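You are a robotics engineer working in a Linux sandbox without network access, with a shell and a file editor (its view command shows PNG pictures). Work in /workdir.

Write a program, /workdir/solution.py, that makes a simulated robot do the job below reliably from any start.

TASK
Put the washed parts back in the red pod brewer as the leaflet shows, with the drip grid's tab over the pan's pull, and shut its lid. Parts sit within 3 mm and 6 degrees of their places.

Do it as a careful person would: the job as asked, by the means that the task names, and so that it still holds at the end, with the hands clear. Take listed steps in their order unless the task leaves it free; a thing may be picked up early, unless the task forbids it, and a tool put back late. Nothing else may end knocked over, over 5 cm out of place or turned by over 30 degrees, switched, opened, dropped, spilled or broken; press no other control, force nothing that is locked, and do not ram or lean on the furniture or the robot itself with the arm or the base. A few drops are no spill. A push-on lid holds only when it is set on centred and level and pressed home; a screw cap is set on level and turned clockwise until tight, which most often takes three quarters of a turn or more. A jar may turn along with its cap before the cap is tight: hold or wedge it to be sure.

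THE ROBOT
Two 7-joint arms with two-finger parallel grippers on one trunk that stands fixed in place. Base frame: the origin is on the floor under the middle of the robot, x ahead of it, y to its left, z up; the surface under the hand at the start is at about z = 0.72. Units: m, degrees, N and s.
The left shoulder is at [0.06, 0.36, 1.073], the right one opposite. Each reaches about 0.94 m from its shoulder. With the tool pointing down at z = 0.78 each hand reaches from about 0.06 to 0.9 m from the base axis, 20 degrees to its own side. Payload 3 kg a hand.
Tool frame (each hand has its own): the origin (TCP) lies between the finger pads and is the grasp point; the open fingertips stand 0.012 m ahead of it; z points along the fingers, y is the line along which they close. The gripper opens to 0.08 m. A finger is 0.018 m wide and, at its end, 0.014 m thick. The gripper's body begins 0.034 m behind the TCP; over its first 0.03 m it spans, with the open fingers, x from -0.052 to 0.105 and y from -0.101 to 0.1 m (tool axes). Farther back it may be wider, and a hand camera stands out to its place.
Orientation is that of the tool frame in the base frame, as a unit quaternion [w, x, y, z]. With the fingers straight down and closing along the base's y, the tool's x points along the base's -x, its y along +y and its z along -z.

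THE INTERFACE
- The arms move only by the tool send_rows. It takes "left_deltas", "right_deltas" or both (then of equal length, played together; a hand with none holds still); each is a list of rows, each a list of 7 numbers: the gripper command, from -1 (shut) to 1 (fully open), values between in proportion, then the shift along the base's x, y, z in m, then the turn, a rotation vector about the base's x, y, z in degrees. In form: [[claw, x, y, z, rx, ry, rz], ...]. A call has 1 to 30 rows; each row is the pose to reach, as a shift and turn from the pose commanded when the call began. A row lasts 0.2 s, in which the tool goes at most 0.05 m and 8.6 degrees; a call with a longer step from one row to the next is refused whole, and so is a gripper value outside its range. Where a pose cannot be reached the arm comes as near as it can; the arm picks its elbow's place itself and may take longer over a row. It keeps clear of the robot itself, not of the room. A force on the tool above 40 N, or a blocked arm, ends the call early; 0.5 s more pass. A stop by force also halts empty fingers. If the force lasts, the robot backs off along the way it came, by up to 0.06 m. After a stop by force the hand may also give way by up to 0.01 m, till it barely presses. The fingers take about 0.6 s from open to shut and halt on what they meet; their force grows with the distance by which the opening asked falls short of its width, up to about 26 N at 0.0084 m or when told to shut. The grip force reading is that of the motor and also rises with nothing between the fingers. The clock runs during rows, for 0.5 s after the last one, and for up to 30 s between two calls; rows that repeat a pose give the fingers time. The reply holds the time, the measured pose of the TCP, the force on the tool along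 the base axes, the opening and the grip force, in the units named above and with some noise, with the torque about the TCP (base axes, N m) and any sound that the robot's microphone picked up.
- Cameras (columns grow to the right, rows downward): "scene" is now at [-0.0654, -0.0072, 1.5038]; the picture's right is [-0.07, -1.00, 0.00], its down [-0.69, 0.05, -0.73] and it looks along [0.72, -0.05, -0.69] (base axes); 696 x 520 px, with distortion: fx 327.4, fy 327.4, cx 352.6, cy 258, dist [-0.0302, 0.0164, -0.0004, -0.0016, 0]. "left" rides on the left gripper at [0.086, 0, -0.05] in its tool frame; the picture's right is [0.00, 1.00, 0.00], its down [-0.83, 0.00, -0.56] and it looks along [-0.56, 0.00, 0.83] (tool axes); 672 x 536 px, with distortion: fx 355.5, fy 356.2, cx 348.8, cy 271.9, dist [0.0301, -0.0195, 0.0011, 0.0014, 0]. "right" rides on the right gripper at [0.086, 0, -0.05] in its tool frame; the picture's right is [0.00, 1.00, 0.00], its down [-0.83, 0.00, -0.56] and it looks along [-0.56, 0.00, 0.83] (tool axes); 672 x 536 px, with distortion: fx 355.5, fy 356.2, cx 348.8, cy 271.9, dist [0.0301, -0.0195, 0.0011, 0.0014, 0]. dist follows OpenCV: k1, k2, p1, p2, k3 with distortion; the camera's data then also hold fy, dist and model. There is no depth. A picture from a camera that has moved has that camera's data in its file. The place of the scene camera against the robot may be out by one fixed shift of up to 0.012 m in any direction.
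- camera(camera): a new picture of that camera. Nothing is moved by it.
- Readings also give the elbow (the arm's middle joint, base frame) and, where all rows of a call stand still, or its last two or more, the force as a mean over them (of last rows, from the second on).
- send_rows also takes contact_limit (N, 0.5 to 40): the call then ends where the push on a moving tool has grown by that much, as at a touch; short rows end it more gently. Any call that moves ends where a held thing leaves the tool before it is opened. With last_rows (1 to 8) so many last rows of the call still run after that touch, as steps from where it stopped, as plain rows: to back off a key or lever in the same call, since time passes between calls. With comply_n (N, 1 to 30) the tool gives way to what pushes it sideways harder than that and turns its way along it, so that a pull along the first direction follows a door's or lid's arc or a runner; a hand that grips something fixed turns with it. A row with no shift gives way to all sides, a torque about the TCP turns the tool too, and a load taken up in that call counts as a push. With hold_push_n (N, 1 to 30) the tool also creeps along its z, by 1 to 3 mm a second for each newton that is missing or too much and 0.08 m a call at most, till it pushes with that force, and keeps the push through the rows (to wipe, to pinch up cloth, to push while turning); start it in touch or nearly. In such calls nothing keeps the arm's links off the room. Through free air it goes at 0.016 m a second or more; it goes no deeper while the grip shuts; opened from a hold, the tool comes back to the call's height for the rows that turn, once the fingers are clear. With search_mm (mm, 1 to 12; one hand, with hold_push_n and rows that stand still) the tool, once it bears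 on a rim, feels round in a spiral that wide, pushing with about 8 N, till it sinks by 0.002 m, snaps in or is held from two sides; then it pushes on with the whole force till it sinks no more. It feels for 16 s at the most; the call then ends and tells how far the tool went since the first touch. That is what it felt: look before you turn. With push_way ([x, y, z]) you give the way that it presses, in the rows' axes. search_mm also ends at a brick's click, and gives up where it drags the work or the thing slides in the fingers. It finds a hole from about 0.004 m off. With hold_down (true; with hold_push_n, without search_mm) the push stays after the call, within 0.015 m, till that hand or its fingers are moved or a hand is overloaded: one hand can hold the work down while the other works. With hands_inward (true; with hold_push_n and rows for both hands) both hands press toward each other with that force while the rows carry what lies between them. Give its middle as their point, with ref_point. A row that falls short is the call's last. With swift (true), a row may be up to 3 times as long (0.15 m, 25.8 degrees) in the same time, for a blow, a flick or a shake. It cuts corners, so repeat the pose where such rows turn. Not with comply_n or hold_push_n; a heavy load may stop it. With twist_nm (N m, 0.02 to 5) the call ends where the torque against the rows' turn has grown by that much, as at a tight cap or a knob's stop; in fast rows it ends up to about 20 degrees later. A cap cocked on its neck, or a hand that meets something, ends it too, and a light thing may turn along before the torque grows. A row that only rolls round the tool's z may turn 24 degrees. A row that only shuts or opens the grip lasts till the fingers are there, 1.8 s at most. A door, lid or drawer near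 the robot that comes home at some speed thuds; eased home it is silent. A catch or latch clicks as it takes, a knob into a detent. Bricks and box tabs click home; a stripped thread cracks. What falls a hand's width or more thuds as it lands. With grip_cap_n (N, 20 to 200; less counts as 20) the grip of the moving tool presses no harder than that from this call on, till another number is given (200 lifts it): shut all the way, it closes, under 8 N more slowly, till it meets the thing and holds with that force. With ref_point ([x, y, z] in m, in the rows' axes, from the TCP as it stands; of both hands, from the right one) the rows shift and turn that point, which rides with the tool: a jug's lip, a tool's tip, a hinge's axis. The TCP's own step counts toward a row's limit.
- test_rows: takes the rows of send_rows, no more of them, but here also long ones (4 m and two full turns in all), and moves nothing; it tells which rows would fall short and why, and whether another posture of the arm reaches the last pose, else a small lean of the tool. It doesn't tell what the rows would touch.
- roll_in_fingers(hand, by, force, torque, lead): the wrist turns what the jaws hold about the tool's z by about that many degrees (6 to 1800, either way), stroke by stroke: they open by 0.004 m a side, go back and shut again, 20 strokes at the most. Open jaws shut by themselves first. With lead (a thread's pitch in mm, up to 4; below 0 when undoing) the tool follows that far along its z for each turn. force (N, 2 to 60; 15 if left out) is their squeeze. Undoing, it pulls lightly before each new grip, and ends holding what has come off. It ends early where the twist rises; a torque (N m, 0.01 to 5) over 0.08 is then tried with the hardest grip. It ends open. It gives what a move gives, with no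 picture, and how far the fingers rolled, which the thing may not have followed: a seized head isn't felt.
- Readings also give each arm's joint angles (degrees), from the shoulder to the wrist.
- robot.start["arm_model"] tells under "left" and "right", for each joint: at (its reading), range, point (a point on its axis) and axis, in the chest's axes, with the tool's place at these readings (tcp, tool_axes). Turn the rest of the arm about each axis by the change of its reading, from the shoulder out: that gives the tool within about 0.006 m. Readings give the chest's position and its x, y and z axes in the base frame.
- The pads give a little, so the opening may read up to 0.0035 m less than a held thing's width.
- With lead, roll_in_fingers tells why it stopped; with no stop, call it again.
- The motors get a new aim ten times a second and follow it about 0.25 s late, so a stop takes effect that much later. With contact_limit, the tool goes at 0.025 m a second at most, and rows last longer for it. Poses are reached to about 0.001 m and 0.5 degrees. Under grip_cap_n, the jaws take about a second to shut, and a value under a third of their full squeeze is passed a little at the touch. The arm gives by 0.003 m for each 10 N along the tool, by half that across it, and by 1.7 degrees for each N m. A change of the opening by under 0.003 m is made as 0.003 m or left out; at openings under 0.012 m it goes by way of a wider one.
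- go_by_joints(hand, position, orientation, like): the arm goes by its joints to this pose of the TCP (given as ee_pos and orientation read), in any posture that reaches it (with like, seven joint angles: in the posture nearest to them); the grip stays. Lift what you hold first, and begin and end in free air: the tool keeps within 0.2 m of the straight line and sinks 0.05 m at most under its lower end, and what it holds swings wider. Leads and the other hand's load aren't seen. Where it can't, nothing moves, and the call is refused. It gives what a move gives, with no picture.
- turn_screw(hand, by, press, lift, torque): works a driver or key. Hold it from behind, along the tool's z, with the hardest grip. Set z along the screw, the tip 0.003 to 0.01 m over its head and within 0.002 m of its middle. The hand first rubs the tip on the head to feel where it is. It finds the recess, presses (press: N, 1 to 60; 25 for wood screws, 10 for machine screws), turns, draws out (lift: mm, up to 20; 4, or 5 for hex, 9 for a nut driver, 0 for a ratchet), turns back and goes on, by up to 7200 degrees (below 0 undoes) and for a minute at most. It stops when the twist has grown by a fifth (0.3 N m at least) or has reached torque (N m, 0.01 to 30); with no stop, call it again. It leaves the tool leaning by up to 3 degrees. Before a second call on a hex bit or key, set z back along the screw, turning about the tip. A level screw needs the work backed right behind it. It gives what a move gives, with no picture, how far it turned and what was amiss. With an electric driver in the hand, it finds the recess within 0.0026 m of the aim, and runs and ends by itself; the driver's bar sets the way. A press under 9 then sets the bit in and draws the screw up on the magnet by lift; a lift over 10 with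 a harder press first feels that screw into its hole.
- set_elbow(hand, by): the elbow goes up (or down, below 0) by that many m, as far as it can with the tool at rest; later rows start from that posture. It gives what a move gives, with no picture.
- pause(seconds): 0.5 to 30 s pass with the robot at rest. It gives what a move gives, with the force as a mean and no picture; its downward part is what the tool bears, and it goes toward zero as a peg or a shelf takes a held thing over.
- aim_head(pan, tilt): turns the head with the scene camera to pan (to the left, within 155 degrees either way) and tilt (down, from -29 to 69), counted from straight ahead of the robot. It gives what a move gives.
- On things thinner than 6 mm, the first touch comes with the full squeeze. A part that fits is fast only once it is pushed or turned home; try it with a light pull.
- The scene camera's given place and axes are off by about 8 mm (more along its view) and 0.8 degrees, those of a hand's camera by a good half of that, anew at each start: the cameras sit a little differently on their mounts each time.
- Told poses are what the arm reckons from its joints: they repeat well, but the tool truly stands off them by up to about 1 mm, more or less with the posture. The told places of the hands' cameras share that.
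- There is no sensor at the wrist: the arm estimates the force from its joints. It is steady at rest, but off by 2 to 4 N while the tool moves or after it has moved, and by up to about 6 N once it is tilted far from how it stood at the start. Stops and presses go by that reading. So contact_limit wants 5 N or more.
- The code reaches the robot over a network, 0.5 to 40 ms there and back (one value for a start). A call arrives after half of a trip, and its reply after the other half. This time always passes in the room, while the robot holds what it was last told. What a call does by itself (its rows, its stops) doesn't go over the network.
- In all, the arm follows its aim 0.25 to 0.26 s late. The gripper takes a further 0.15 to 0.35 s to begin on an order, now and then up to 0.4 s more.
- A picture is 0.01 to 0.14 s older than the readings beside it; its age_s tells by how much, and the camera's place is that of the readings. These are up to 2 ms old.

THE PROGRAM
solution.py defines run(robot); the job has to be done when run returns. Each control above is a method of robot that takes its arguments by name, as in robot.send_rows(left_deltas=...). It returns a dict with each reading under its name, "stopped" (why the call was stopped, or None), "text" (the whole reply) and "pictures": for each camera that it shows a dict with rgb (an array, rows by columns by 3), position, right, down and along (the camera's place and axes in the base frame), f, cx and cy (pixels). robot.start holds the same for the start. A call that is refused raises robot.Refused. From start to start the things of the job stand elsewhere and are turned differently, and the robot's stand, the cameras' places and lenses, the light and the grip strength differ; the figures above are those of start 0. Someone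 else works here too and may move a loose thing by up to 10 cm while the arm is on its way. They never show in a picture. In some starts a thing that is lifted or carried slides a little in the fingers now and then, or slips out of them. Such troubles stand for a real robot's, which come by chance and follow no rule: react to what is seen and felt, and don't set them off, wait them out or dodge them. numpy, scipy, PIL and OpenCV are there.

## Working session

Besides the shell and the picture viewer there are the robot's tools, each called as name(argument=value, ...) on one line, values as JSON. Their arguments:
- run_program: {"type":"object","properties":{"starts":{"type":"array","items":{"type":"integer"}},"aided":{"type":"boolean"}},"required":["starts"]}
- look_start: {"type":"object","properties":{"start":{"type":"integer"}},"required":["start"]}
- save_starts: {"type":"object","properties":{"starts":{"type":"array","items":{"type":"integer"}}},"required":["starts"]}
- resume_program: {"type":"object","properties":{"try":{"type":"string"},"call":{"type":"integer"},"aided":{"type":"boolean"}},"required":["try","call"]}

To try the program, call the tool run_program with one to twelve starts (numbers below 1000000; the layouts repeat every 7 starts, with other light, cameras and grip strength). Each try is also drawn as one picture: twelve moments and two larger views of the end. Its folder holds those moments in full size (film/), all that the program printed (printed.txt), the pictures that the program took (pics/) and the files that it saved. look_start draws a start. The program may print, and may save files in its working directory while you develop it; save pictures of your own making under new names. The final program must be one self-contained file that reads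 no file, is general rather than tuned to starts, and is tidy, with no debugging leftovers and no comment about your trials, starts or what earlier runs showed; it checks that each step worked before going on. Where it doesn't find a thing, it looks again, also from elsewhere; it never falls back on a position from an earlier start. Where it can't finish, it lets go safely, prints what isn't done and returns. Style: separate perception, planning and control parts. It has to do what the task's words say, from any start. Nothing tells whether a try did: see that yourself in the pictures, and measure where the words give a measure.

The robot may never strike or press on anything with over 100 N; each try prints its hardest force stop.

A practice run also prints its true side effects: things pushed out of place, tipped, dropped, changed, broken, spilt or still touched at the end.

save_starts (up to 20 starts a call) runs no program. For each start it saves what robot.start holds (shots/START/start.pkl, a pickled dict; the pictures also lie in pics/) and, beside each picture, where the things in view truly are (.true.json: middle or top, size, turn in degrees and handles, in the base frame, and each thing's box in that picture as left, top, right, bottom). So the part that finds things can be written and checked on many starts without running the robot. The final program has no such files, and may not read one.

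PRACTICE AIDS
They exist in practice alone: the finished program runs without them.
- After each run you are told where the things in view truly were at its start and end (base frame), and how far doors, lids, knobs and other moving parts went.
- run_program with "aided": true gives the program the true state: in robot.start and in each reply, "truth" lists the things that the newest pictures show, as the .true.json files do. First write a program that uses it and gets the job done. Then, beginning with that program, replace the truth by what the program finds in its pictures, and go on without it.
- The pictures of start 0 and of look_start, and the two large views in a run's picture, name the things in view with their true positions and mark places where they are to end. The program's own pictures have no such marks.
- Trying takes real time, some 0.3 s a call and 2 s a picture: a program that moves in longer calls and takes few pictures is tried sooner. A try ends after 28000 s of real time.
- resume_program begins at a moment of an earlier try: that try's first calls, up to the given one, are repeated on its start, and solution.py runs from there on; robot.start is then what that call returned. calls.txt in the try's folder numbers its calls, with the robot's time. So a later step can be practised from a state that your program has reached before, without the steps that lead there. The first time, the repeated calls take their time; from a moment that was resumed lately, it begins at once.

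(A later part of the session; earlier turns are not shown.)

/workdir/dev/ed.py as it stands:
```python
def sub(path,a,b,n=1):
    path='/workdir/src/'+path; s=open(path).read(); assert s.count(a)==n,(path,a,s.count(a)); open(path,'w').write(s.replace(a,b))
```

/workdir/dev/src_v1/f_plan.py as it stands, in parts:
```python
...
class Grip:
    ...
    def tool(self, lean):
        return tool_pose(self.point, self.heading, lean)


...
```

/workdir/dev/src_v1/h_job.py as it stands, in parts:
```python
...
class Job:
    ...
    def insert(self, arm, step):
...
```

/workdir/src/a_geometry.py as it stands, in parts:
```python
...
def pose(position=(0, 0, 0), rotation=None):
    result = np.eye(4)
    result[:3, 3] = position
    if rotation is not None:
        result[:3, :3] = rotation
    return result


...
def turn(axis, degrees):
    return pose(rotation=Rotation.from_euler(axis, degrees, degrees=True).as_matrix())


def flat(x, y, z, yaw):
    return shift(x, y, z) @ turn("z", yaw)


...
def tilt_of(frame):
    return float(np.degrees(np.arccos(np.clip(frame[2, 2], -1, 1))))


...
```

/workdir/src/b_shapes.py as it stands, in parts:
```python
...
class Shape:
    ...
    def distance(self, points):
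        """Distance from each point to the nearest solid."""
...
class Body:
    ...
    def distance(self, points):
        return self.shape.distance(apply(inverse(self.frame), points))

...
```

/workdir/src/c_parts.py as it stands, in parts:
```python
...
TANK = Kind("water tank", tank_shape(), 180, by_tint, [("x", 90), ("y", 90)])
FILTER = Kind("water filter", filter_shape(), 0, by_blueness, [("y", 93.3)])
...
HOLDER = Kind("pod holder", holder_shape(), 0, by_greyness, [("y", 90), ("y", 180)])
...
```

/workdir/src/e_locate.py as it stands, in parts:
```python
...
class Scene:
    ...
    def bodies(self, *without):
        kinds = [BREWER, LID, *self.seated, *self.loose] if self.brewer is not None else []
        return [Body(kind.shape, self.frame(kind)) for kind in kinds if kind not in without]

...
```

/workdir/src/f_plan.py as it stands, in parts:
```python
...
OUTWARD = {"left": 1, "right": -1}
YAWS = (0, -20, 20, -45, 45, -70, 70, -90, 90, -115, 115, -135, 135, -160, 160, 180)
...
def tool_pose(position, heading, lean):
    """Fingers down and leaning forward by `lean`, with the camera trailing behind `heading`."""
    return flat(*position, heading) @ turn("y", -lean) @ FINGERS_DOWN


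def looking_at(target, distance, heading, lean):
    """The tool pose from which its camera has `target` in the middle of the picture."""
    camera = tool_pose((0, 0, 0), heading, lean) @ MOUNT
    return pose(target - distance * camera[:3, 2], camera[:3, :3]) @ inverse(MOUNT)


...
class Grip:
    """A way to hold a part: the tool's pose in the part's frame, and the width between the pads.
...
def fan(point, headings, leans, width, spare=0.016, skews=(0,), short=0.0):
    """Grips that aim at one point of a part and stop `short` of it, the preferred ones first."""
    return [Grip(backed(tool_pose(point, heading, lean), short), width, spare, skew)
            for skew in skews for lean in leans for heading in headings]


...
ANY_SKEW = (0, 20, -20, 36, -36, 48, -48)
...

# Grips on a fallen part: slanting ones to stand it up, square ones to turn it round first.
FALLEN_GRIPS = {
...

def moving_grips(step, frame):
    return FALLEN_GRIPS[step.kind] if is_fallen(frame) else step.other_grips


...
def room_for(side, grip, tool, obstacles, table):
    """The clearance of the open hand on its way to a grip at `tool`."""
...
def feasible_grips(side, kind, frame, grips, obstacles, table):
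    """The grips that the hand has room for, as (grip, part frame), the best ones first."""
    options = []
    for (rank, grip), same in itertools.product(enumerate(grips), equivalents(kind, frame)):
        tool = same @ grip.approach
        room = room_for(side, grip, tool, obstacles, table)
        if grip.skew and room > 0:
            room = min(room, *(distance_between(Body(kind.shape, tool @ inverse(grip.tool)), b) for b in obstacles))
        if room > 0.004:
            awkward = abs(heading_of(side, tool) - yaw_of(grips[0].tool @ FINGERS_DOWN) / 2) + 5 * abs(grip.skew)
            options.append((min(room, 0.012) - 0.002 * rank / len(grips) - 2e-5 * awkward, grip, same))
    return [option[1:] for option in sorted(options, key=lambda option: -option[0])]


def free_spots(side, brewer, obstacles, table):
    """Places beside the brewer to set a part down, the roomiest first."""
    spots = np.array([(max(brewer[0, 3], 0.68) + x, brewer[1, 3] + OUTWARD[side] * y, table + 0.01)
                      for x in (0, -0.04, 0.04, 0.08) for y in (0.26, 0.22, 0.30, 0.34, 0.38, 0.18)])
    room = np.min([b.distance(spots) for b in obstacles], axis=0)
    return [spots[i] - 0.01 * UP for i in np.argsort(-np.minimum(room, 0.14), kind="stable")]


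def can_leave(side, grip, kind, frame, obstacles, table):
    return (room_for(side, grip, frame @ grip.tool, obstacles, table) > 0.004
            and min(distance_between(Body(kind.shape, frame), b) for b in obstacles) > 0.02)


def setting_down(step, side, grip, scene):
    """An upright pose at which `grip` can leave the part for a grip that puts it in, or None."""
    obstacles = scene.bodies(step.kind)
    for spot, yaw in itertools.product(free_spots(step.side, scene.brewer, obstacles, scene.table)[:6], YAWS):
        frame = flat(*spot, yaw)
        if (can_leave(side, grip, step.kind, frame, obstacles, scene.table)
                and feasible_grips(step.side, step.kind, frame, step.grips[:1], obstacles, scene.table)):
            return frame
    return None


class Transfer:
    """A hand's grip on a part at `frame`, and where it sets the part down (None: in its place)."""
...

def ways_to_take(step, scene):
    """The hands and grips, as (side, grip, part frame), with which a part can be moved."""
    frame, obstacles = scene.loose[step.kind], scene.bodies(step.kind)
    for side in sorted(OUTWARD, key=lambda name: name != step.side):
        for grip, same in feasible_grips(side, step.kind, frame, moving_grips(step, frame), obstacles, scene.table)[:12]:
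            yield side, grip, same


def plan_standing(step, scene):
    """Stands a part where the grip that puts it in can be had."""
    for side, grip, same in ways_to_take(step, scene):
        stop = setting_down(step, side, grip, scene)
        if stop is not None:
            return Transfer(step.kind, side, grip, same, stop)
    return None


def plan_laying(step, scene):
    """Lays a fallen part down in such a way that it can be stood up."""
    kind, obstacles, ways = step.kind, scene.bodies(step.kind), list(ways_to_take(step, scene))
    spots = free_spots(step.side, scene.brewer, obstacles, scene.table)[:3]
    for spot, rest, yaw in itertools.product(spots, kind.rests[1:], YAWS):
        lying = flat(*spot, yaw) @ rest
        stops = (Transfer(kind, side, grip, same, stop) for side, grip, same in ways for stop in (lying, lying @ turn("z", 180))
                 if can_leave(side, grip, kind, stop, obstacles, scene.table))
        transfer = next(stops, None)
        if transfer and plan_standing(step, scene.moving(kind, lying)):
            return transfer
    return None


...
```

```bash
cd /workdir && python3 - <<'E'
import sys; sys.path.insert(0,'dev')
from ed import sub
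P='f_plan.py'
s=open('src/'+P).read()
a=s.index("# Grips on a fallen part"); b=s.index("def moving_grips")
sub(P,s[a:b],'''# Grips on a fallen part: slanting ones to stand it up, squarer ones to lay it elsewhere first.
SQUARE = (90, -90, 68, -68, 112, -112)
FALLEN_GRIPS = {
    TANK: fan((-0.0504, 0, 0.1537), (90, -90), [35], 0.003, 0.024, short=-0.007)
    + fan((-0.035, 0, 0.146), [0], (45, 35), 0.054)
    + fan((-0.04, 0, 0.08), [0], SQUARE[::2], 0.054) + fan((-0.04, 0, 0.08), [180], SQUARE[1::2], 0.054),
    FILTER: fan((0, 0, 0.133), [0], (50, 42, 60), 0.020, short=0.009)
    + fan((0, 0, 0.075), [0], SQUARE, 0.010, short=0.004)
    + [Grip(grip.tool, 0.010, 0.016, skew) for grip in fan((0, 0, 0.085), [0], SQUARE[:2], 0.010, short=0.002)
       for skew in ANY_SKEW[3:]],
    HOLDER: fan((0, 0, 0.053), [0], (40, 45, 35), 0.051, 0.024)
    + fan((0, 0, 0.036), [0], SQUARE, 0.051, 0.024) + fan((0, 0, 0.014), [0], (-145, -138), 0.051, 0.024)
    + [Grip(tool_pose((-0.024, 0, 0.032), 0, 90) @ turn("z", spin), 0.064, 0.016) for spin in (90, -90)],
}


''')
sub(P,'''def free_spots(side, brewer, obstacles, table):
    """Places beside the brewer to set a part down, the roomiest first."""
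    spots = np.array([(max(brewer[0, 3], 0.68) + x, brewer[1, 3] + OUTWARD[side] * y, table + 0.01)
                      for x in (0, -0.04, 0.04, 0.08) for y in (0.26, 0.22, 0.30, 0.34, 0.38, 0.18)])
    room = np.min([b.distance(spots) for b in obstacles], axis=0)
''','''def free_spots(step, scene, depths):
    """Places beside the brewer, at these x, to set a part down; the roomiest first."""
    spots = np.array([(x, scene.brewer[1, 3] + OUTWARD[step.side] * y, scene.table + 0.01)
                      for x in depths for y in (0.26, 0.22, 0.30, 0.34, 0.38, 0.18)])
    room = np.min([b.distance(spots) for b in scene.bodies(step.kind)], axis=0)
''')
sub(P,'''    obstacles = scene.bodies(step.kind)
    for spot, yaw in itertools.product(free_spots(step.side, scene.brewer, obstacles, scene.table)[:6], YAWS):
''','''    obstacles, depths = scene.bodies(step.kind), max(scene.brewer[0, 3], 0.68) + np.array([0, -0.04, 0.04, 0.08])
    for spot, yaw in itertools.product(free_spots(step, scene, depths)[:6], YAWS):
''')
sub(P,'''    return (room_for(side, grip, frame @ grip.tool, obstacles, table) > 0.004
''','''    return (points_down(frame @ grip.tool) and room_for(side, grip, frame @ grip.tool, obstacles, table) > 0.004
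''')
sub(P,'''def can_leave(''','''def points_down(tool):
    return tilt_of(tool) > 118


def can_leave(''')
sub(P,'''def ways_to_take(step, scene):
    """The hands and grips, as (side, grip, part frame), with which a part can be moved."""
    frame, obstacles = scene.loose[step.kind], scene.bodies(step.kind)
    for side in sorted(OUTWARD, key=lambda name: name != step.side):
        for grip, same in feasible_grips(side, step.kind, frame, moving_grips(step, frame), obstacles, scene.table)[:12]:
''','''def ways_to_take(step, scene, grips):
    """The hands and grips, as (side, grip, part frame), with which a loose part can be taken."""
    frame, obstacles = scene.loose[step.kind], scene.bodies(step.kind)
    for side in sorted(OUTWARD, key=lambda name: name != step.side):
        for grip, same in feasible_grips(side, step.kind, frame, grips, obstacles, scene.table)[:12]:
''')
sub(P,'''    for side, grip, same in ways_to_take(step, scene):
''','''    grips = [grip for grip in moving_grips(step, scene.loose[step.kind]) if points_down(grip.tool)]
    for side, grip, same in ways_to_take(step, scene, grips):
''')
sub(P,'''    kind, obstacles, ways = step.kind, scene.bodies(step.kind), list(ways_to_take(step, scene))
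    spots = free_spots(step.side, scene.brewer, obstacles, scene.table)[:3]
    for spot, rest, yaw in itertools.product(spots, kind.rests[1:], YAWS):
        lying = flat(*spot, yaw) @ rest
        stops = (Transfer(kind, side, grip, same, stop) for side, grip, same in ways for stop in (lying, lying @ turn("z", 180))
                 if can_leave(side, grip, kind, stop, obstacles, scene.table))
''','''    kind, obstacles = step.kind, scene.bodies(step.kind)
    ways = list(ways_to_take(step, scene, FALLEN_GRIPS[kind]))
    for spot, rest, yaw in itertools.product(free_spots(step, scene, (0.63, 0.66))[:3], kind.rests[1:], YAWS):
        lying = flat(*spot, yaw) @ rest
        stops = (Transfer(kind, side, grip, same, stop) for side, grip, same in ways for stop in (lying, lying @ turn("z", 180))
                 if can_leave(side, grip, kind, stop, obstacles, scene.table))
''')
sub(P,'''        tool = same @ grip.approach
        room = room_for(side, grip, tool, obstacles, table)
''','''        tool = same @ grip.approach
        room = room_for(side, grip, tool, obstacles, table) if points_down(tool) else 0
''')
E
grep -n "self.approach = " src/f_plan.py
```

```text
188:        self.approach = pose(tool[:3, 3], turn("z", skew)[:3, :3] @ tool[:3, :3])
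```

```bash
cd /workdir && python3 - <<'E'
import sys; sys.path.insert(0,'dev')
from ed import sub
P='f_plan.py'
sub(P,'''def points_down(tool):
    return tilt_of(tool) > 118


''','')
sub(P,'''def looking_at(''','''def points_down(tool):
    return tilt_of(tool) > 118


def looking_at(''')
sub(P,'''        self.approach = pose(tool[:3, 3], turn("z", skew)[:3, :3] @ tool[:3, :3])
''','''        swung = turn("z", skew) @ tool if points_down(tool) else tool @ turn("z", skew)
        self.approach = pose(tool[:3, 3], swung[:3, :3])
''')
sub(P,'''    + [Grip(grip.tool, 0.010, 0.016, skew) for grip in fan((0, 0, 0.085), [0], SQUARE[:2], 0.010, short=0.002)
       for skew in ANY_SKEW[3:]],''','''    + fan((0, 0, 0.085), [0], SQUARE[:2], 0.010, skews=ANY_SKEW[3:], short=0.003),''')
E
python3 dev/t7.py h 1 0 21 > /tmp/a.txt & python3 dev/t7.py f 1 0 21; wait; cat /tmp/a.txt;  (python3 dev/t7.py h 2 0 7 ; python3 dev/t7.py t 2 0 7 ) > /tmp/a.txt & python3 dev/t7.py t 1 0 14; wait; cat /tmp/a.txt
```

```text
0 [ 0.64 -0.23] yaw-165 d33 ['left w0.02 h-165 l43 -> [ 0.66 -0.31] tilt0 h-20 l50'] 2s
1 [ 0.63 -0.28] yaw149 d24 ['right w0.01 h149 l3 -> [ 0.56 -0.37] tilt93 h0 l3', 'right w0.02 h-0 l33 -> [ 0.81 -0.37] tilt0 h70 l60'] 5s
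2 [ 0.58 -0.35] yaw15 d88 ['right w0.02 h15 l33 -> [ 0.65 -0.42] tilt0 h70 l60'] 2s
3 [ 0.7  -0.24] yaw-170 d28 [None] 4s
4 [ 0.83 -0.27] yaw53 d10 ['right w0.01 h53 l3 -> [ 0.56 -0.24] tilt93 h-20 l3', 'right w0.02 h-20 l33 -> [ 0.71 -0.3 ] tilt0 h70 l60'] 8s
5 [ 0.59 -0.32] yaw54 d99 ['right w0.01 h54 l3 -> [ 0.56 -0.2 ] tilt93 h-20 l3', 'right w0.02 h-20 l33 -> [ 0.65 -0.23] tilt0 h70 l60'] 6s
6 [ 0.64 -0.29] yaw-131 d70 ['right w0.01 h-83 l3 -> [ 0.56 -0.29] tilt93 h0 l3', 'right w0.02 h0 l33 -> [ 0.68 -0.41] tilt0 h70 l60'] 5s
0 [ 0.67 -0.2 ] yaw-68 d46 ['right w0.02 h-68 l33 -> [ 0.66 -0.39] tilt0 h70 l60'] 3s
1 [ 0.57 -0.25] yaw156 d65 ['right w0.02 h156 l43 -> [ 0.81 -0.37] tilt0 h-0 l50', 'NOROUTE'] 2s
2 [ 0.76 -0.41] yaw-64 d8 ['right w0.01 h-64 l3 -> [ 0.56 -0.42] tilt93 h0 l3', 'right w0.02 h0 l33 -> [ 0.65 -0.42] tilt0 h70 l60'] 6s
3 [ 0.57 -0.33] yaw-159 d119 ['right w0.01 h153 l3 -> [ 0.56 -0.31] tilt93 h0 l3', 'right w0.02 h-0 l33 -> [ 0.66 -0.35] tilt0 h70 l60'] 6s
4 [ 0.61 -0.18] yaw-18 d70 ['right w0.01 h-18 l3 -> [ 0.56 -0.24] tilt93 h-20 l3', 'right w0.02 h-20 l33 -> [ 0.71 -0.3 ] tilt0 h70 l60'] 9s
5 [ 0.63 -0.37] yaw-147 d38 ['right w0.01 h33 l3 -> [ 0.56 -0.2 ] tilt93 h160 l3', 'right w0.02 h-20 l33 -> [ 0.65 -0.23] tilt0 h70 l60'] 6s
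6 [ 0.68 -0.25] yaw62 d24 ['right w0.01 h62 l3 -> [ 0.56 -0.29] tilt93 h0 l3', 'right w0.02 h0 l33 -> [ 0.68 -0.41] tilt0 h70 l60'] 5s
0 [ 0.57 -0.14] yaw93 d12 ['right w0.01 h93 l3 -> [ 0.56 -0.35] tilt93 h0 l3', 'right w0.02 h0 l33 -> [ 0.66 -0.39] tilt0 h70 l60'] 6s
1 [ 0.79 -0.23] yaw103 d2 ['other', 'right w0.01 h103 l3 -> [ 0.56 -0.19] tilt93 h-20 l3', 'right w0.02 h-20 l33 -> [ 0.81 -0.25] tilt0 h70 l60'] 12s
2 [ 0.61 -0.39] yaw76 d101 ['right w0.02 h76 l33 -> [ 0.65 -0.42] tilt0 h70 l60'] 2s
3 [ 0.71 -0.28] yaw82 d26 ['right w0.01 h82 l3 -> [ 0.56 -0.31] tilt93 h-0 l3', 'right w0.02 h-0 l33 -> [ 0.66 -0.35] tilt0 h70 l60'] 6s
4 [ 0.67 -0.32] yaw-96 d121 ['right w0.02 h-96 l43 -> [ 0.71 -0.3 ] tilt0 h70 l50'] 4s
5 [ 0.58 -0.21] yaw155 d105 ['right w0.02 h155 l51 -> [ 0.65 -0.23] tilt0 h70 l42', 'NOROUTE'] 3s
6 [ 0.67 -0.23] yaw41 d17 ['right w0.01 h41 l3 -> [ 0.56 -0.29] tilt93 h0 l3', 'right w0.02 h0 l33 -> [ 0.68 -0.41] tilt0 h70 l60'] 6s
20 / 21
0 [0.72 0.11] yaw-165 d30 ['left w0.064 h-75 l15 -> [0.64 0.28] tilt90 h-25 l0', 'left w0.051 h-115 l45 -> [0.7  0.25] tilt0 h-70 l45'] 4s
1 [0.71 0.21] yaw16 d106 ['left w0.051 h16 l0 -> [0.6  0.26] tilt90 h20 l0', 'left w0.051 h20 l45 -> [0.73 0.27] tilt0 h45 l45'] 4s
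2 [0.62 0.17] yaw-170 d99 ['left w0.051 h10 l0 -> [0.6  0.21] tilt90 h-160 l0', 'left w0.051 h20 l45 -> [0.69 0.22] tilt0 h-70 l45'] 4s
3 [0.73 0.05] yaw53 d15 ['left w0.051 h-127 l22 -> [0.6 0.2] tilt90 h-160 l22', 'left w0.051 h20 l45 -> [0.7  0.21] tilt0 h-70 l45'] 3s
4 [0.81 0.13] yaw179 d31 ['left w0.064 h-91 l15 -> [0.64 0.29] tilt90 h-25 l0', 'left w0.051 h-115 l45 -> [0.71 0.26] tilt0 h-70 l45'] 5s
5 [0.68 0.15] yaw-68 d63 ['left w0.051 h-68 l0 -> [0.6  0.24] tilt90 h20 l0', 'left w0.051 h20 l45 -> [0.69 0.25] tilt0 h-70 l45'] 4s
6 [0.65 0.1 ] yaw156 d46 ['right w0.051 h156 l50 -> [0.68 0.23] tilt0 h0 l40'] 2s
0 [0.81 0.18] yaw-39 d77 ['left w0.051 h-39 l0 -> [0.6  0.24] tilt90 h20 l0', 'left w0.051 h20 l45 -> [0.7  0.25] tilt0 h-70 l45'] 4s
1 [0.58 0.25] yaw44 d149 ['left w0.051 h44 l50 -> [0.73 0.27] tilt0 h-0 l40'] 1s
2 [0.73 0.19] yaw103 d139 ['left w0.064 h13 l0 -> [0.6  0.21] tilt90 h-70 l0', 'left w0.051 h20 l45 -> [0.69 0.22] tilt0 h-70 l45'] 4s
3 [0.58 0.13] yaw62 d80 ['left w0.051 h62 l50 -> [0.7  0.21] tilt0 h-0 l40'] 1s
4 [0.86 0.23] yaw-49 d130 ['left w0.051 h-49 l22 -> [0.6  0.25] tilt90 h20 l22', 'left w0.051 h20 l45 -> [0.71 0.26] tilt0 h-70 l45'] 4s
5 [0.68 0.28] yaw178 d189 ['left w0.051 h-2 l0 -> [0.6  0.24] tilt90 h-160 l0', 'left w0.051 h20 l45 -> [0.69 0.25] tilt0 h-70 l45'] 4s
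6 [0.65 0.19] yaw93 d125 ['left w0.064 h3 l0 -> [0.6  0.22] tilt90 h-70 l0', 'left w0.051 h20 l45 -> [0.68 0.23] tilt0 h-70 l45'] 4s
0 [0.87 0.14] yaw103 d66 [None] 3s
1 [0.57 0.04] yaw76 d5 ['left w0.064 h-14 l0 -> [0.6  0.26] tilt90 h-70 l0', 'left w0.051 h20 l45 -> [0.73 0.27] tilt0 h45 l45'] 4s
2 [0.64 0.13] yaw82 d66 ['left w0.064 h-8 l30 -> [0.6  0.21] tilt90 h-70 l0', 'left w0.051 h20 l45 -> [0.69 0.22] tilt0 h-70 l45'] 4s
3 [0.56 0.24] yaw-175 d200 ['right w0.051 h185 l50 -> [0.7  0.21] tilt0 h0 l40'] 1s
4 [0.86 0.09] yaw165 d24 [None] 2s
5 [0.65 0.21] yaw140 d130 ['left w0.051 h-40 l0 -> [0.6  0.24] tilt90 h-160 l0', 'left w0.051 h20 l45 -> [0.69 0.25] tilt0 h-70 l45'] 4s
6 [0.74 0.19] yaw-84 d107 ['left w0.051 h-84 l0 -> [0.6  0.22] tilt90 h20 l0', 'left w0.051 h20 l45 -> [0.68 0.23] tilt0 h-70 l45'] 4s
19 / 21
0 [ 0.74 -0.42] yaw-165 d28 [None] 1s
1 [ 0.87 -0.43] yaw149 d94 [None] 1s
2 [ 0.79 -0.45] yaw-179 d46 [None] 1s
3 [ 0.67 -0.47] yaw15 d44 ['right w0.003 h-75 l55 -> [ 0.74 -0.43] tilt0 h-45 l35'] 2s
4 [ 0.94 -0.49] yaw53 d119 [None] 2s
5 [ 0.94 -0.4 ] yaw179 d91 [None] 1s
6 [ 0.65 -0.44] yaw54 d107 [None] 1s
0 [ 0.65 -0.43] yaw-131 d104 ['right w0.003 h139 l55 -> [ 0.66 -0.39] tilt0 h90 l35', 'NOROUTE'] 2s
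1 [ 0.91 -0.37] yaw-68 d64 [None] 1s
2 [ 0.84 -0.41] yaw156 d29 [None] 1s
3 [ 0.84 -0.53] yaw-64 d99 [None] 1s
4 [ 0.94 -0.37] yaw-39 d8 [None] 2s
5 [ 0.92 -0.5 ] yaw-161 d123 ['other', 'other', 'other'] 11s
6 [ 0.69 -0.5 ] yaw-147 d115 [None] 1s
3 / 14
0 [0.72 0.11] yaw-165 d28 ['left w0.051 h-30 l35 -> [0.62 0.22] tilt90 h-110 l55', 'left w0.051 h70 l50 -> [0.7  0.25] tilt0 h45 l40'] 4s
1 [0.61 0.09] yaw149 d2 ['left w0.051 h-46 l35 -> [0.64 0.3 ] tilt90 h65 l55', 'left w0.051 h-115 l50 -> [0.73 0.27] tilt0 h-0 l40'] 4s
2 [0.69 0.16] yaw16 d113 ['left w0.051 h1 l35 -> [0.61 0.2 ] tilt90 h-135 l55', 'left w0.051 h45 l50 -> [0.69 0.22] tilt0 h45 l40'] 5s
3 [0.56 0.06] yaw15 d35 ['left w0.051 h30 l35 -> [0.61 0.19] tilt90 h-135 l55', 'left w0.051 h45 l50 -> [0.7  0.21] tilt0 h-0 l40'] 5s
4 [0.77 0.2 ] yaw-170 d109 ['left w0.051 h-5 l35 -> [0.62 0.23] tilt90 h-110 l55', 'left w0.051 h70 l50 -> [0.71 0.26] tilt0 h45 l40'] 3s
5 [0.7  0.14] yaw179 d54 ['left w0.051 h-31 l35 -> [0.62 0.22] tilt90 h-110 l55', 'left w0.051 h70 l50 -> [0.69 0.25] tilt0 h45 l40'] 4s
6 [0.63 0.08] yaw54 d37 ['left w0.051 h-81 l42 -> [0.61 0.21] tilt90 h-135 l48', 'left w0.051 h45 l50 -> [0.68 0.23] tilt0 h45 l40'] 4s
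7 / 7
0 [ 0.74 -0.42] yaw-165 d79 ['right w0.054 h15 l0 -> [ 0.57 -0.33] tilt90 h135 l0', 'right w0.054 h-45 l45 -> [ 0.66 -0.39] tilt0 h45 l45'] 2s
1 [ 0.87 -0.43] yaw149 d78 ['right w0.054 h-31 l22 -> [ 0.57 -0.31] tilt90 h135 l22', 'right w0.054 h-45 l45 -> [ 0.81 -0.37] tilt0 h-0 l45'] 3s
2 [ 0.79 -0.45] yaw-179 d99 [None] 2s
3 [ 0.67 -0.47] yaw15 d98 ['right w0.054 h15 l0 -> [ 0.6  -0.35] tilt90 h-70 l0', 'right w0.054 h-70 l45 -> [ 0.74 -0.43] tilt0 h-20 l45'] 3s
4 [ 0.87 -0.35] yaw-170 d30 ['right w0.054 h10 l22 -> [ 0.57 -0.33] tilt90 h135 l22', 'right w0.054 h-45 l45 -> [ 0.71 -0.38] tilt0 h45 l45'] 5s
5 [ 0.94 -0.4 ] yaw179 d87 [None] 1s
6 [ 0.65 -0.44] yaw54 d80 ['right w0.054 h54 l0 -> [ 0.6  -0.34] tilt90 h-70 l0', 'right w0.054 h-70 l45 -> [ 0.64 -0.41] tilt0 h45 l45'] 3s
5 / 7
```

```bash
cd /workdir && wc -l src/* dev/hook.py && cat src/h_job.py
```

```text
  108 src/a_geometry.py
  141 src/b_shapes.py
  128 src/c_parts.py
  163 src/d_vision.py
  352 src/e_locate.py
  445 src/f_plan.py
  104 src/g_control.py
  365 src/h_job.py
   78 dev/hook.py
 1884 total
# ======================================================================================
# The job
# ======================================================================================

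CROSSING = 0.19
PARKING = (0.67, 0.44, 1.03, -20, 0)
LOOKOUTS = ((0.58, 0.26, 1.09, 0, -8), (0.60, 0.40, 1.06, -15, 0), (0.70, 0.26, 1.10, -45, -5), (0.52, 0.10, 1.12, 0, -14))
NUDGES = [(0, 0), (0, 0)] + [(r * np.cos(a), r * np.sin(a)) for r, first in ((0.0012, 0), (0.002, np.pi / 4))
                             for a in first + np.array([0, 2, 1, 3]) * np.pi / 2]
ATTEMPTS = 9


def lookout(side, x, y, z, heading, lean):
    return tool_pose((x, y * OUTWARD[side], z), heading * OUTWARD[side], lean)


class Job:
    def __init__(self, robot):
        self.arms = {side: Arm(robot, side) for side in OUTWARD}
        self.scene = Scene()
        self.surveyed = set()

    # Getting about

    def other(self, arm):
        return next(other for other in self.arms.values() if other is not arm)

    def space(self, arm):
        load = Body(arm.load.kind.shape, arm.load.hold) if arm.load else None
        return Space(arm.side, arm.gap, [*self.scene.bodies(), self.other(arm).hand()], self.scene.table, load)

    def travel(self, arm, goal):
        """An empty hand crosses the table above the tallest part, wherever that may be by now."""
        space = self.space(arm)
        if space.clearance(arm.tool) < 0.002:
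            ways_out = [backed(arm.tool, 0.025), shift(z=0.025) @ arm.tool, shift(x=-0.025, z=0.005) @ arm.tool]
            arm.move(max(ways_out, key=space.clearance), 0.4)
        low = arm.load or np.linalg.norm((goal - arm.tool)[:2, 3]) < 0.04
        way = space.route(arm.tool, goal, 0.0 if low else self.scene.table + CROSSING)
        if way is None:
            raise Trouble(f"the {arm.side} arm has no free way")
        for waypoint in way:
            arm.move(waypoint, 0.7 if arm.load else 1.0)

    def park(self, arm, post=None):
        parking = lookout(arm.side, *PARKING)
        if arm.is_wound_up():
            try:
                self.travel(arm, parking)
            except Trouble:
                arm.move(shift(z=max(self.scene.table + 0.4 - arm.tool[2, 3], 0)) @ arm.tool)
            arm.unwind(shift(z=max(arm.tool[2, 3] - parking[2, 3], 0)) @ parking)
        post = parking if post is None else post
        if gap_between(arm.tool, post)[0] > 0.01:
            self.travel(arm, post)

    def take_turn(self, side, post=None):
        """Returns this side's arm, with the other one parked or at `post`."""
        arm = self.arms[side]
        if arm.is_wound_up() or (post is not None and arm.tool[1, 3] * OUTWARD[side] < 0 and arm.tool[2, 3] > 0.9):
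            self.park(arm)
        self.park(self.other(arm), post)
        return arm

    # Finding things

    def survey(self, side, attempt):
        """Finds the brewer, calibrates the hand's camera on it from several sides, and spots the parts."""
        scene = self.scene
        for arm in self.arms.values():
            if not self.surveyed and arm.tool[2, 3] < LOOKOUTS[0][2] - 0.005:
                arm.move(shift(z=LOOKOUTS[0][2] - arm.tool[2, 3]) @ arm.tool)
        arm = self.take_turn(side)
        arm.set_opening(0.08)
        self.travel(arm, lookout(side, *LOOKOUTS[attempt % len(LOOKOUTS)]))
        views = [arm.look()]
        if (attempt or not self.surveyed) and not scene.guess_brewer(views[0]):
            raise Trouble("the brewer is not to be seen")
        for distance, heading, lean in ((0.33, -80, 8), (0.30, -45, 28), (0.33, 0, 12), (0.40, -25, -8)):
            heading = yaw_of(scene.brewer) + heading * OUTWARD[side]
            self.travel(arm, looking_at(apply(scene.brewer, (0, 0, 0.11)), distance, heading, lean))
            views.append(arm.look())
        if not scene.calibrate(views, arm.calibration):
            arm.calibration = Calibration()
            raise Trouble("the pictures of the brewer do not agree")
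        self.surveyed.add(side)
        for step in STEPS:
            if step.side == side:
                scene.spot(views[0], step.kind, (TABLE_AREA[0], sorted((0.0, 0.52 * OUTWARD[side]))))
        return True

    def check_brewer(self):
        """Measures the brewer afresh with a free hand's camera, in case it has been shifted."""
        arm = min(self.arms.values(), key=lambda arm: (bool(arm.load), arm.tool[2, 3]))
        other = self.other(arm)
        if not other.load:
            self.park(other)
        for place in LOOKOUTS[:3]:
            self.travel(arm, lookout(arm.side, *place))
            if self.scene.track_brewer(arm.look(), [other.hand()]):
                return
        raise Trouble("the brewer is nowhere to be seen")

    def search(self, step):
        """Looks for a part, on the table and in its place, from one lookout after the other."""
        for side in sorted(OUTWARD, key=lambda name: name != step.side):
            arm = self.take_turn(side)
            arm.set_opening(0.08)
            for place in LOOKOUTS:
                self.travel(arm, lookout(side, *place))
                view = arm.look()
                self.scene.review(view, step.kind)
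                if self.scene.spot_in_place(view, step) or self.scene.spot(view, step.kind, TABLE_AREA):
                    return True
        return False

    def sight(self, arm, kind, tolerance):
        """Measures the part that the hand is about to take; returns the view if it is where it was."""
        before, view = self.scene.loose[kind], arm.look()
        self.scene.review(view, kind)
        if not self.scene.follow(view, kind):
            del self.scene.loose[kind]
            raise Moved(f"the {kind.name} is no longer where it was")
        distance, angle = gap_between(before, self.scene.loose[kind])
        if distance > tolerance or angle > 6:
            raise Moved(f"the {kind.name} has been moved")
        return view

    def measure(self, arm):
        """Measures the held part against the brewer in a new picture; returns the part's pose."""
        load, scene = arm.load, self.scene
        held, scenery = Body(load.kind.shape, arm.tool @ load.hold), []
        if STEP_OF[load.kind].thin:
            view, scenery = self.other(arm).look(), [arm.hand()]
            scene.tie_to_brewer(view, [held, *scenery])
        else:
            view = arm.look()
            scene.tie_brewer_to(view, [held])
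        load.measure(view, arm.tool, scene.bodies() + scenery)
        return arm.tool @ load.hold

    # Handling parts

    def pick(self, arm, transfer):
        scene, kind, grip = self.scene, transfer.kind, transfer.grip
        scene.loose[kind] = transfer.frame
        above = backed(transfer.tool, STAND_OFF)
        self.travel(arm, shift(z=max(scene.table + CROSSING - above[2, 3], 0.03)) @ above)
        arm.set_opening(grip.opening)
        views = [self.sight(arm, kind, 0.01)]
        self.travel(arm, backed(scene.loose[kind] @ grip.approach, STAND_OFF))
        views.append(self.sight(arm, kind, 0.005))
        frame = scene.loose[kind]
        _, frame = fitted(views, kind, frame, ON_TABLE, scene.bodies(kind), pose(frame[:3, 3]), (4, 2.5))
        tool = frame @ grip.approach
        arm.move(backed(tool, 0.028))
        if arm.feel(tool):
            arm.move(backed(tool, STAND_OFF), 0.5)
            raise Moved(f"the fingers met something at the {kind.name}")
        if not arm.grasp(grip.width):
            arm.set_opening(grip.opening)
            arm.move(backed(tool, STAND_OFF), 0.5)
            raise Moved(f"the fingers missed the {kind.name}")
        del scene.loose[kind]
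        miss = inverse(arm.tool) @ tool
        arm.load = Load(kind, grip, shift(y=-miss[1, 3]) @ miss @ inverse(grip.tool), frame)
        arm.move(shift(z=0.02) @ arm.tool, 0.5)

    def let_go(self, arm):
        load, arm.load = arm.load, None
        arm.set_opening(load.grip.opening - 0.003)
        arm.move(backed(arm.tool, STAND_OFF), 0.5)

    def set_down(self, arm, frame):
        kind = arm.load.kind
        self.travel(arm, shift(z=0.02) @ frame @ inverse(arm.load.hold))
        if not STEP_OF[kind].thin:
            self.measure(arm)
        arm.move(shift(z=0.012) @ frame @ inverse(arm.load.hold))
        arm.feel(shift(z=-0.0125) @ arm.tool)
        self.scene.loose[kind] = frame
        self.let_go(arm)

    def empty_hands(self):
        for arm in [arm for arm in self.arms.values() if arm.load]:
            load = arm.load
            for hold in (load.hold, inverse(load.grip.tool)):
                load.hold = hold
                stop = setting_down(STEP_OF[load.kind], arm.side, Grip(inverse(hold), load.grip.width, 0.016), self.scene)
                if stop is not None:
                    break
            self.set_down(arm, load.origin if stop is None else stop)

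    def line_up(self, arm, step, offset):
        """Brings the held part to an offset from its place, by sight."""
        for _ in range(4):
            frame = self.measure(arm)
            goal = self.scene.place(step) @ offset
            error = to_twist(inverse(goal) @ frame)
            askew = np.degrees(np.linalg.norm(error[3:] if step.kind.period else error[3:5])) > 0.5
            if not askew and np.linalg.norm(error[:2]) < 0.0007 and abs(error[2]) < 0.002:
                return
            self.check_hold(arm, step)
            arm.move(goal @ inverse(arm.load.hold) if askew else pose(goal[:3, 3] - frame[:3, 3]) @ arm.tool, 0.5)

    def check_hold(self, arm, step):
        """Makes sure that the hand still fits to the brewer, as the part now sits in the fingers."""
        space = Space(arm.side, arm.gap, self.scene.bodies(), self.scene.table)
        place = shift(z=0.002) @ self.scene.place(step)
        if min(space.clearance(place @ offset @ inverse(arm.load.hold)) for offset in step.way[1:]) < 0.0003:
            raise Trouble(f"the {step.kind.name} has turned too far in the fingers")

    def put_in(self, arm, step):
        scene = self.scene
        self.check_hold(arm, step)
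        self.travel(arm, scene.place(step) @ step.way[0] @ inverse(arm.load.hold))
        for nudge in NUDGES:
            way = [shift(*nudge) @ offset for offset in step.way[1:]]
            self.line_up(arm, step, way[0])
            trail = []
            for offset in way[1:]:
                trail.append(arm.tool)
                met = arm.feel(scene.place(step) @ offset @ inverse(arm.load.hold))
                frame = self.measure(arm)
                if met and gap_between(frame, scene.place(step) @ offset)[0] > 0.0025:
                    break
            if step.is_home(scene, frame, step.snug + 0.0015):
                scene.seated[step.kind] = inverse(scene.brewer) @ scene.place(step)
                return self.let_go(arm)
            for waypoint in reversed(trail):
                arm.move(waypoint, 0.3)
        raise Trouble(f"the {step.kind.name} does not go in")

    def tamp(self, arm, step):
        """Pushes a part home with the fingertips."""
        tips, edge = step.grips[0].tool[:3, :3], np.array([0.009, 0, 0.012])
        tool = self.scene.place(step) @ pose(step.top - tips @ edge, tips)
        arm.set_opening(step.apart)
        arm.move(shift(z=step.snug + 0.008) @ tool)
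        arm.feel(shift(z=-0.002) @ tool)
        for force in (12, 22, 30):
            arm.press(-UP, force)
            if arm.tool[2, 3] - tool[2, 3] < 0.0007:
                break
        arm.move(shift(z=0.022) @ arm.tool, 0.5)
        arm.move(backed(arm.tool, 0.03))
        arm.set_opening(0.06)

    def confirm(self, arm, step):
        """Measures a part that has been let go in its place."""
        kind, scene = step.kind, self.scene
        views, scenery = [arm.look()], scene.bodies(kind)
        scene.tie_brewer_to(views[0])
        if step.thin:
            views.append(self.other(arm).look())
            scene.tie_to_brewer(views[1], [arm.hand()])
        quality, frame = fitted(views, kind, scene.place(step), ANYHOW, scenery)
        if quality > 0.35 and step.is_home(scene, frame, 0.0025):
            scene.seated[kind] = inverse(scene.brewer) @ fitted(views, kind, scene.place(step), IN_PLACE, scenery)[1]
            return True
        del scene.seated[kind]
        raise Trouble(f"the {kind.name} does not sit right")

    def fit_part(self, step, _):
        """One move toward having a step done; returns whether it is."""
        scene, post = self.scene, side_view(self.scene) if step.thin else None
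        for other in STEPS:
            if other.kind not in (*scene.loose, *scene.seated) and not self.search(other) and other is step:
                raise Hopeless(f"the {step.kind.name} is nowhere to be seen")
        if step.kind in scene.seated:
            arm = self.take_turn(step.side, post)
            self.travel(arm, backed(scene.place(step) @ step.grips[0].tool, STAND_OFF))
        else:
            transfer = plan_transfer(step, scene)
            if transfer is None:
                del scene.loose[step.kind]
                raise Moved(f"no hand can get at the {step.kind.name}")
            arm = self.take_turn(transfer.side, post if transfer.stop is None else None)
            self.pick(arm, transfer)
            if transfer.stop is not None:
                self.set_down(arm, transfer.stop)
                return False
            self.put_in(arm, step)
        if step.top:
            self.tamp(arm, step)
        return self.confirm(arm, step)

    # The lid

    def lid_is_shut(self, arm):
        for heading in (-75, -55, -90):
            self.travel(arm, lid_view(self.scene, heading))
            view = arm.look()
            if self.scene.track_brewer(view) and self.scene.read_lid(view):
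                return self.scene.lid < 1.5
        raise Trouble("the lid cannot be made out")

    def shut_lid(self, attempt):
        """Leads the lid down by its handle and presses it home; returns whether it is shut."""
        arm, scene = self.take_turn("left"), self.scene
        arm.set_opening(0.06)
        if self.lid_is_shut(arm):
            return True
        tool = lid_tool(scene, scene.lid)
        self.travel(arm, backed(tool, 0.03))
        try:
            if arm.feel(tool):
                raise Trouble("the fingers met something at the lid")
            if not arm.grasp(HANDLE_WIDTH):
                raise Trouble("the fingers missed the lid's handle")
            for end, pace, limit in ((55, 2.0, 25), (8, 2.0, 25), (-1, 0.4, 8)):
                angles = np.arange(end, scene.lid, pace)[::-1]
                if len(angles) and arm.follow([lid_tool(scene, angle) for angle in angles[-29:]], limit):
                    scene.lid = lid_angle(scene, arm.tool)
                    break
                scene.lid = max(min(end, scene.lid), 0)
            if scene.lid < 8:
                arm.press(-UP, min(15 + 10 * attempt, 30))
        finally:
            arm.set_opening(0.06)
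            arm.move(backed(arm.tool, 0.05))
        return self.lid_is_shut(arm)

    # The whole

    def insist(self, action, *subject):
        """Repeats an action till it reports success, and takes stock after each setback."""
        unsettled = False
        for attempt in range(ATTEMPTS):
            try:
                if unsettled and len(self.surveyed) == len(self.arms):
                    self.check_brewer()
                    self.empty_hands()
                unsettled = False
                if action(*subject, attempt):
                    return
            except Trouble as trouble:
                print(f"Setback: {trouble}.")
                unsettled = not isinstance(trouble, Moved)
        raise Hopeless("too many setbacks")

    def withdraw(self):
        """Sets down whatever is still held and takes both hands clear."""
        for action in (self.empty_hands, self.empty_hands, *(partial(self.park, arm) for arm in self.arms.values())):
            try:
                action()
            except Trouble as trouble:
                print(f"While withdrawing: {trouble}.")

    def run(self):
        try:
            for side in ("right", "left"):
                self.insist(self.survey, side)
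            for step in STEPS:
                self.insist(self.fit_part, step)
            self.insist(self.shut_lid)
            print("All parts are in place and the lid is shut.")
        except Hopeless as reason:
            missing = [f"the {step.kind.name} is not in" for step in STEPS if step.kind not in self.scene.seated]
            print(f"Stopping, since {reason}. Not done: {', '.join(missing + ['the lid is not shut'])}.")
        self.withdraw()


def run(robot):
    Job(robot).run()
```

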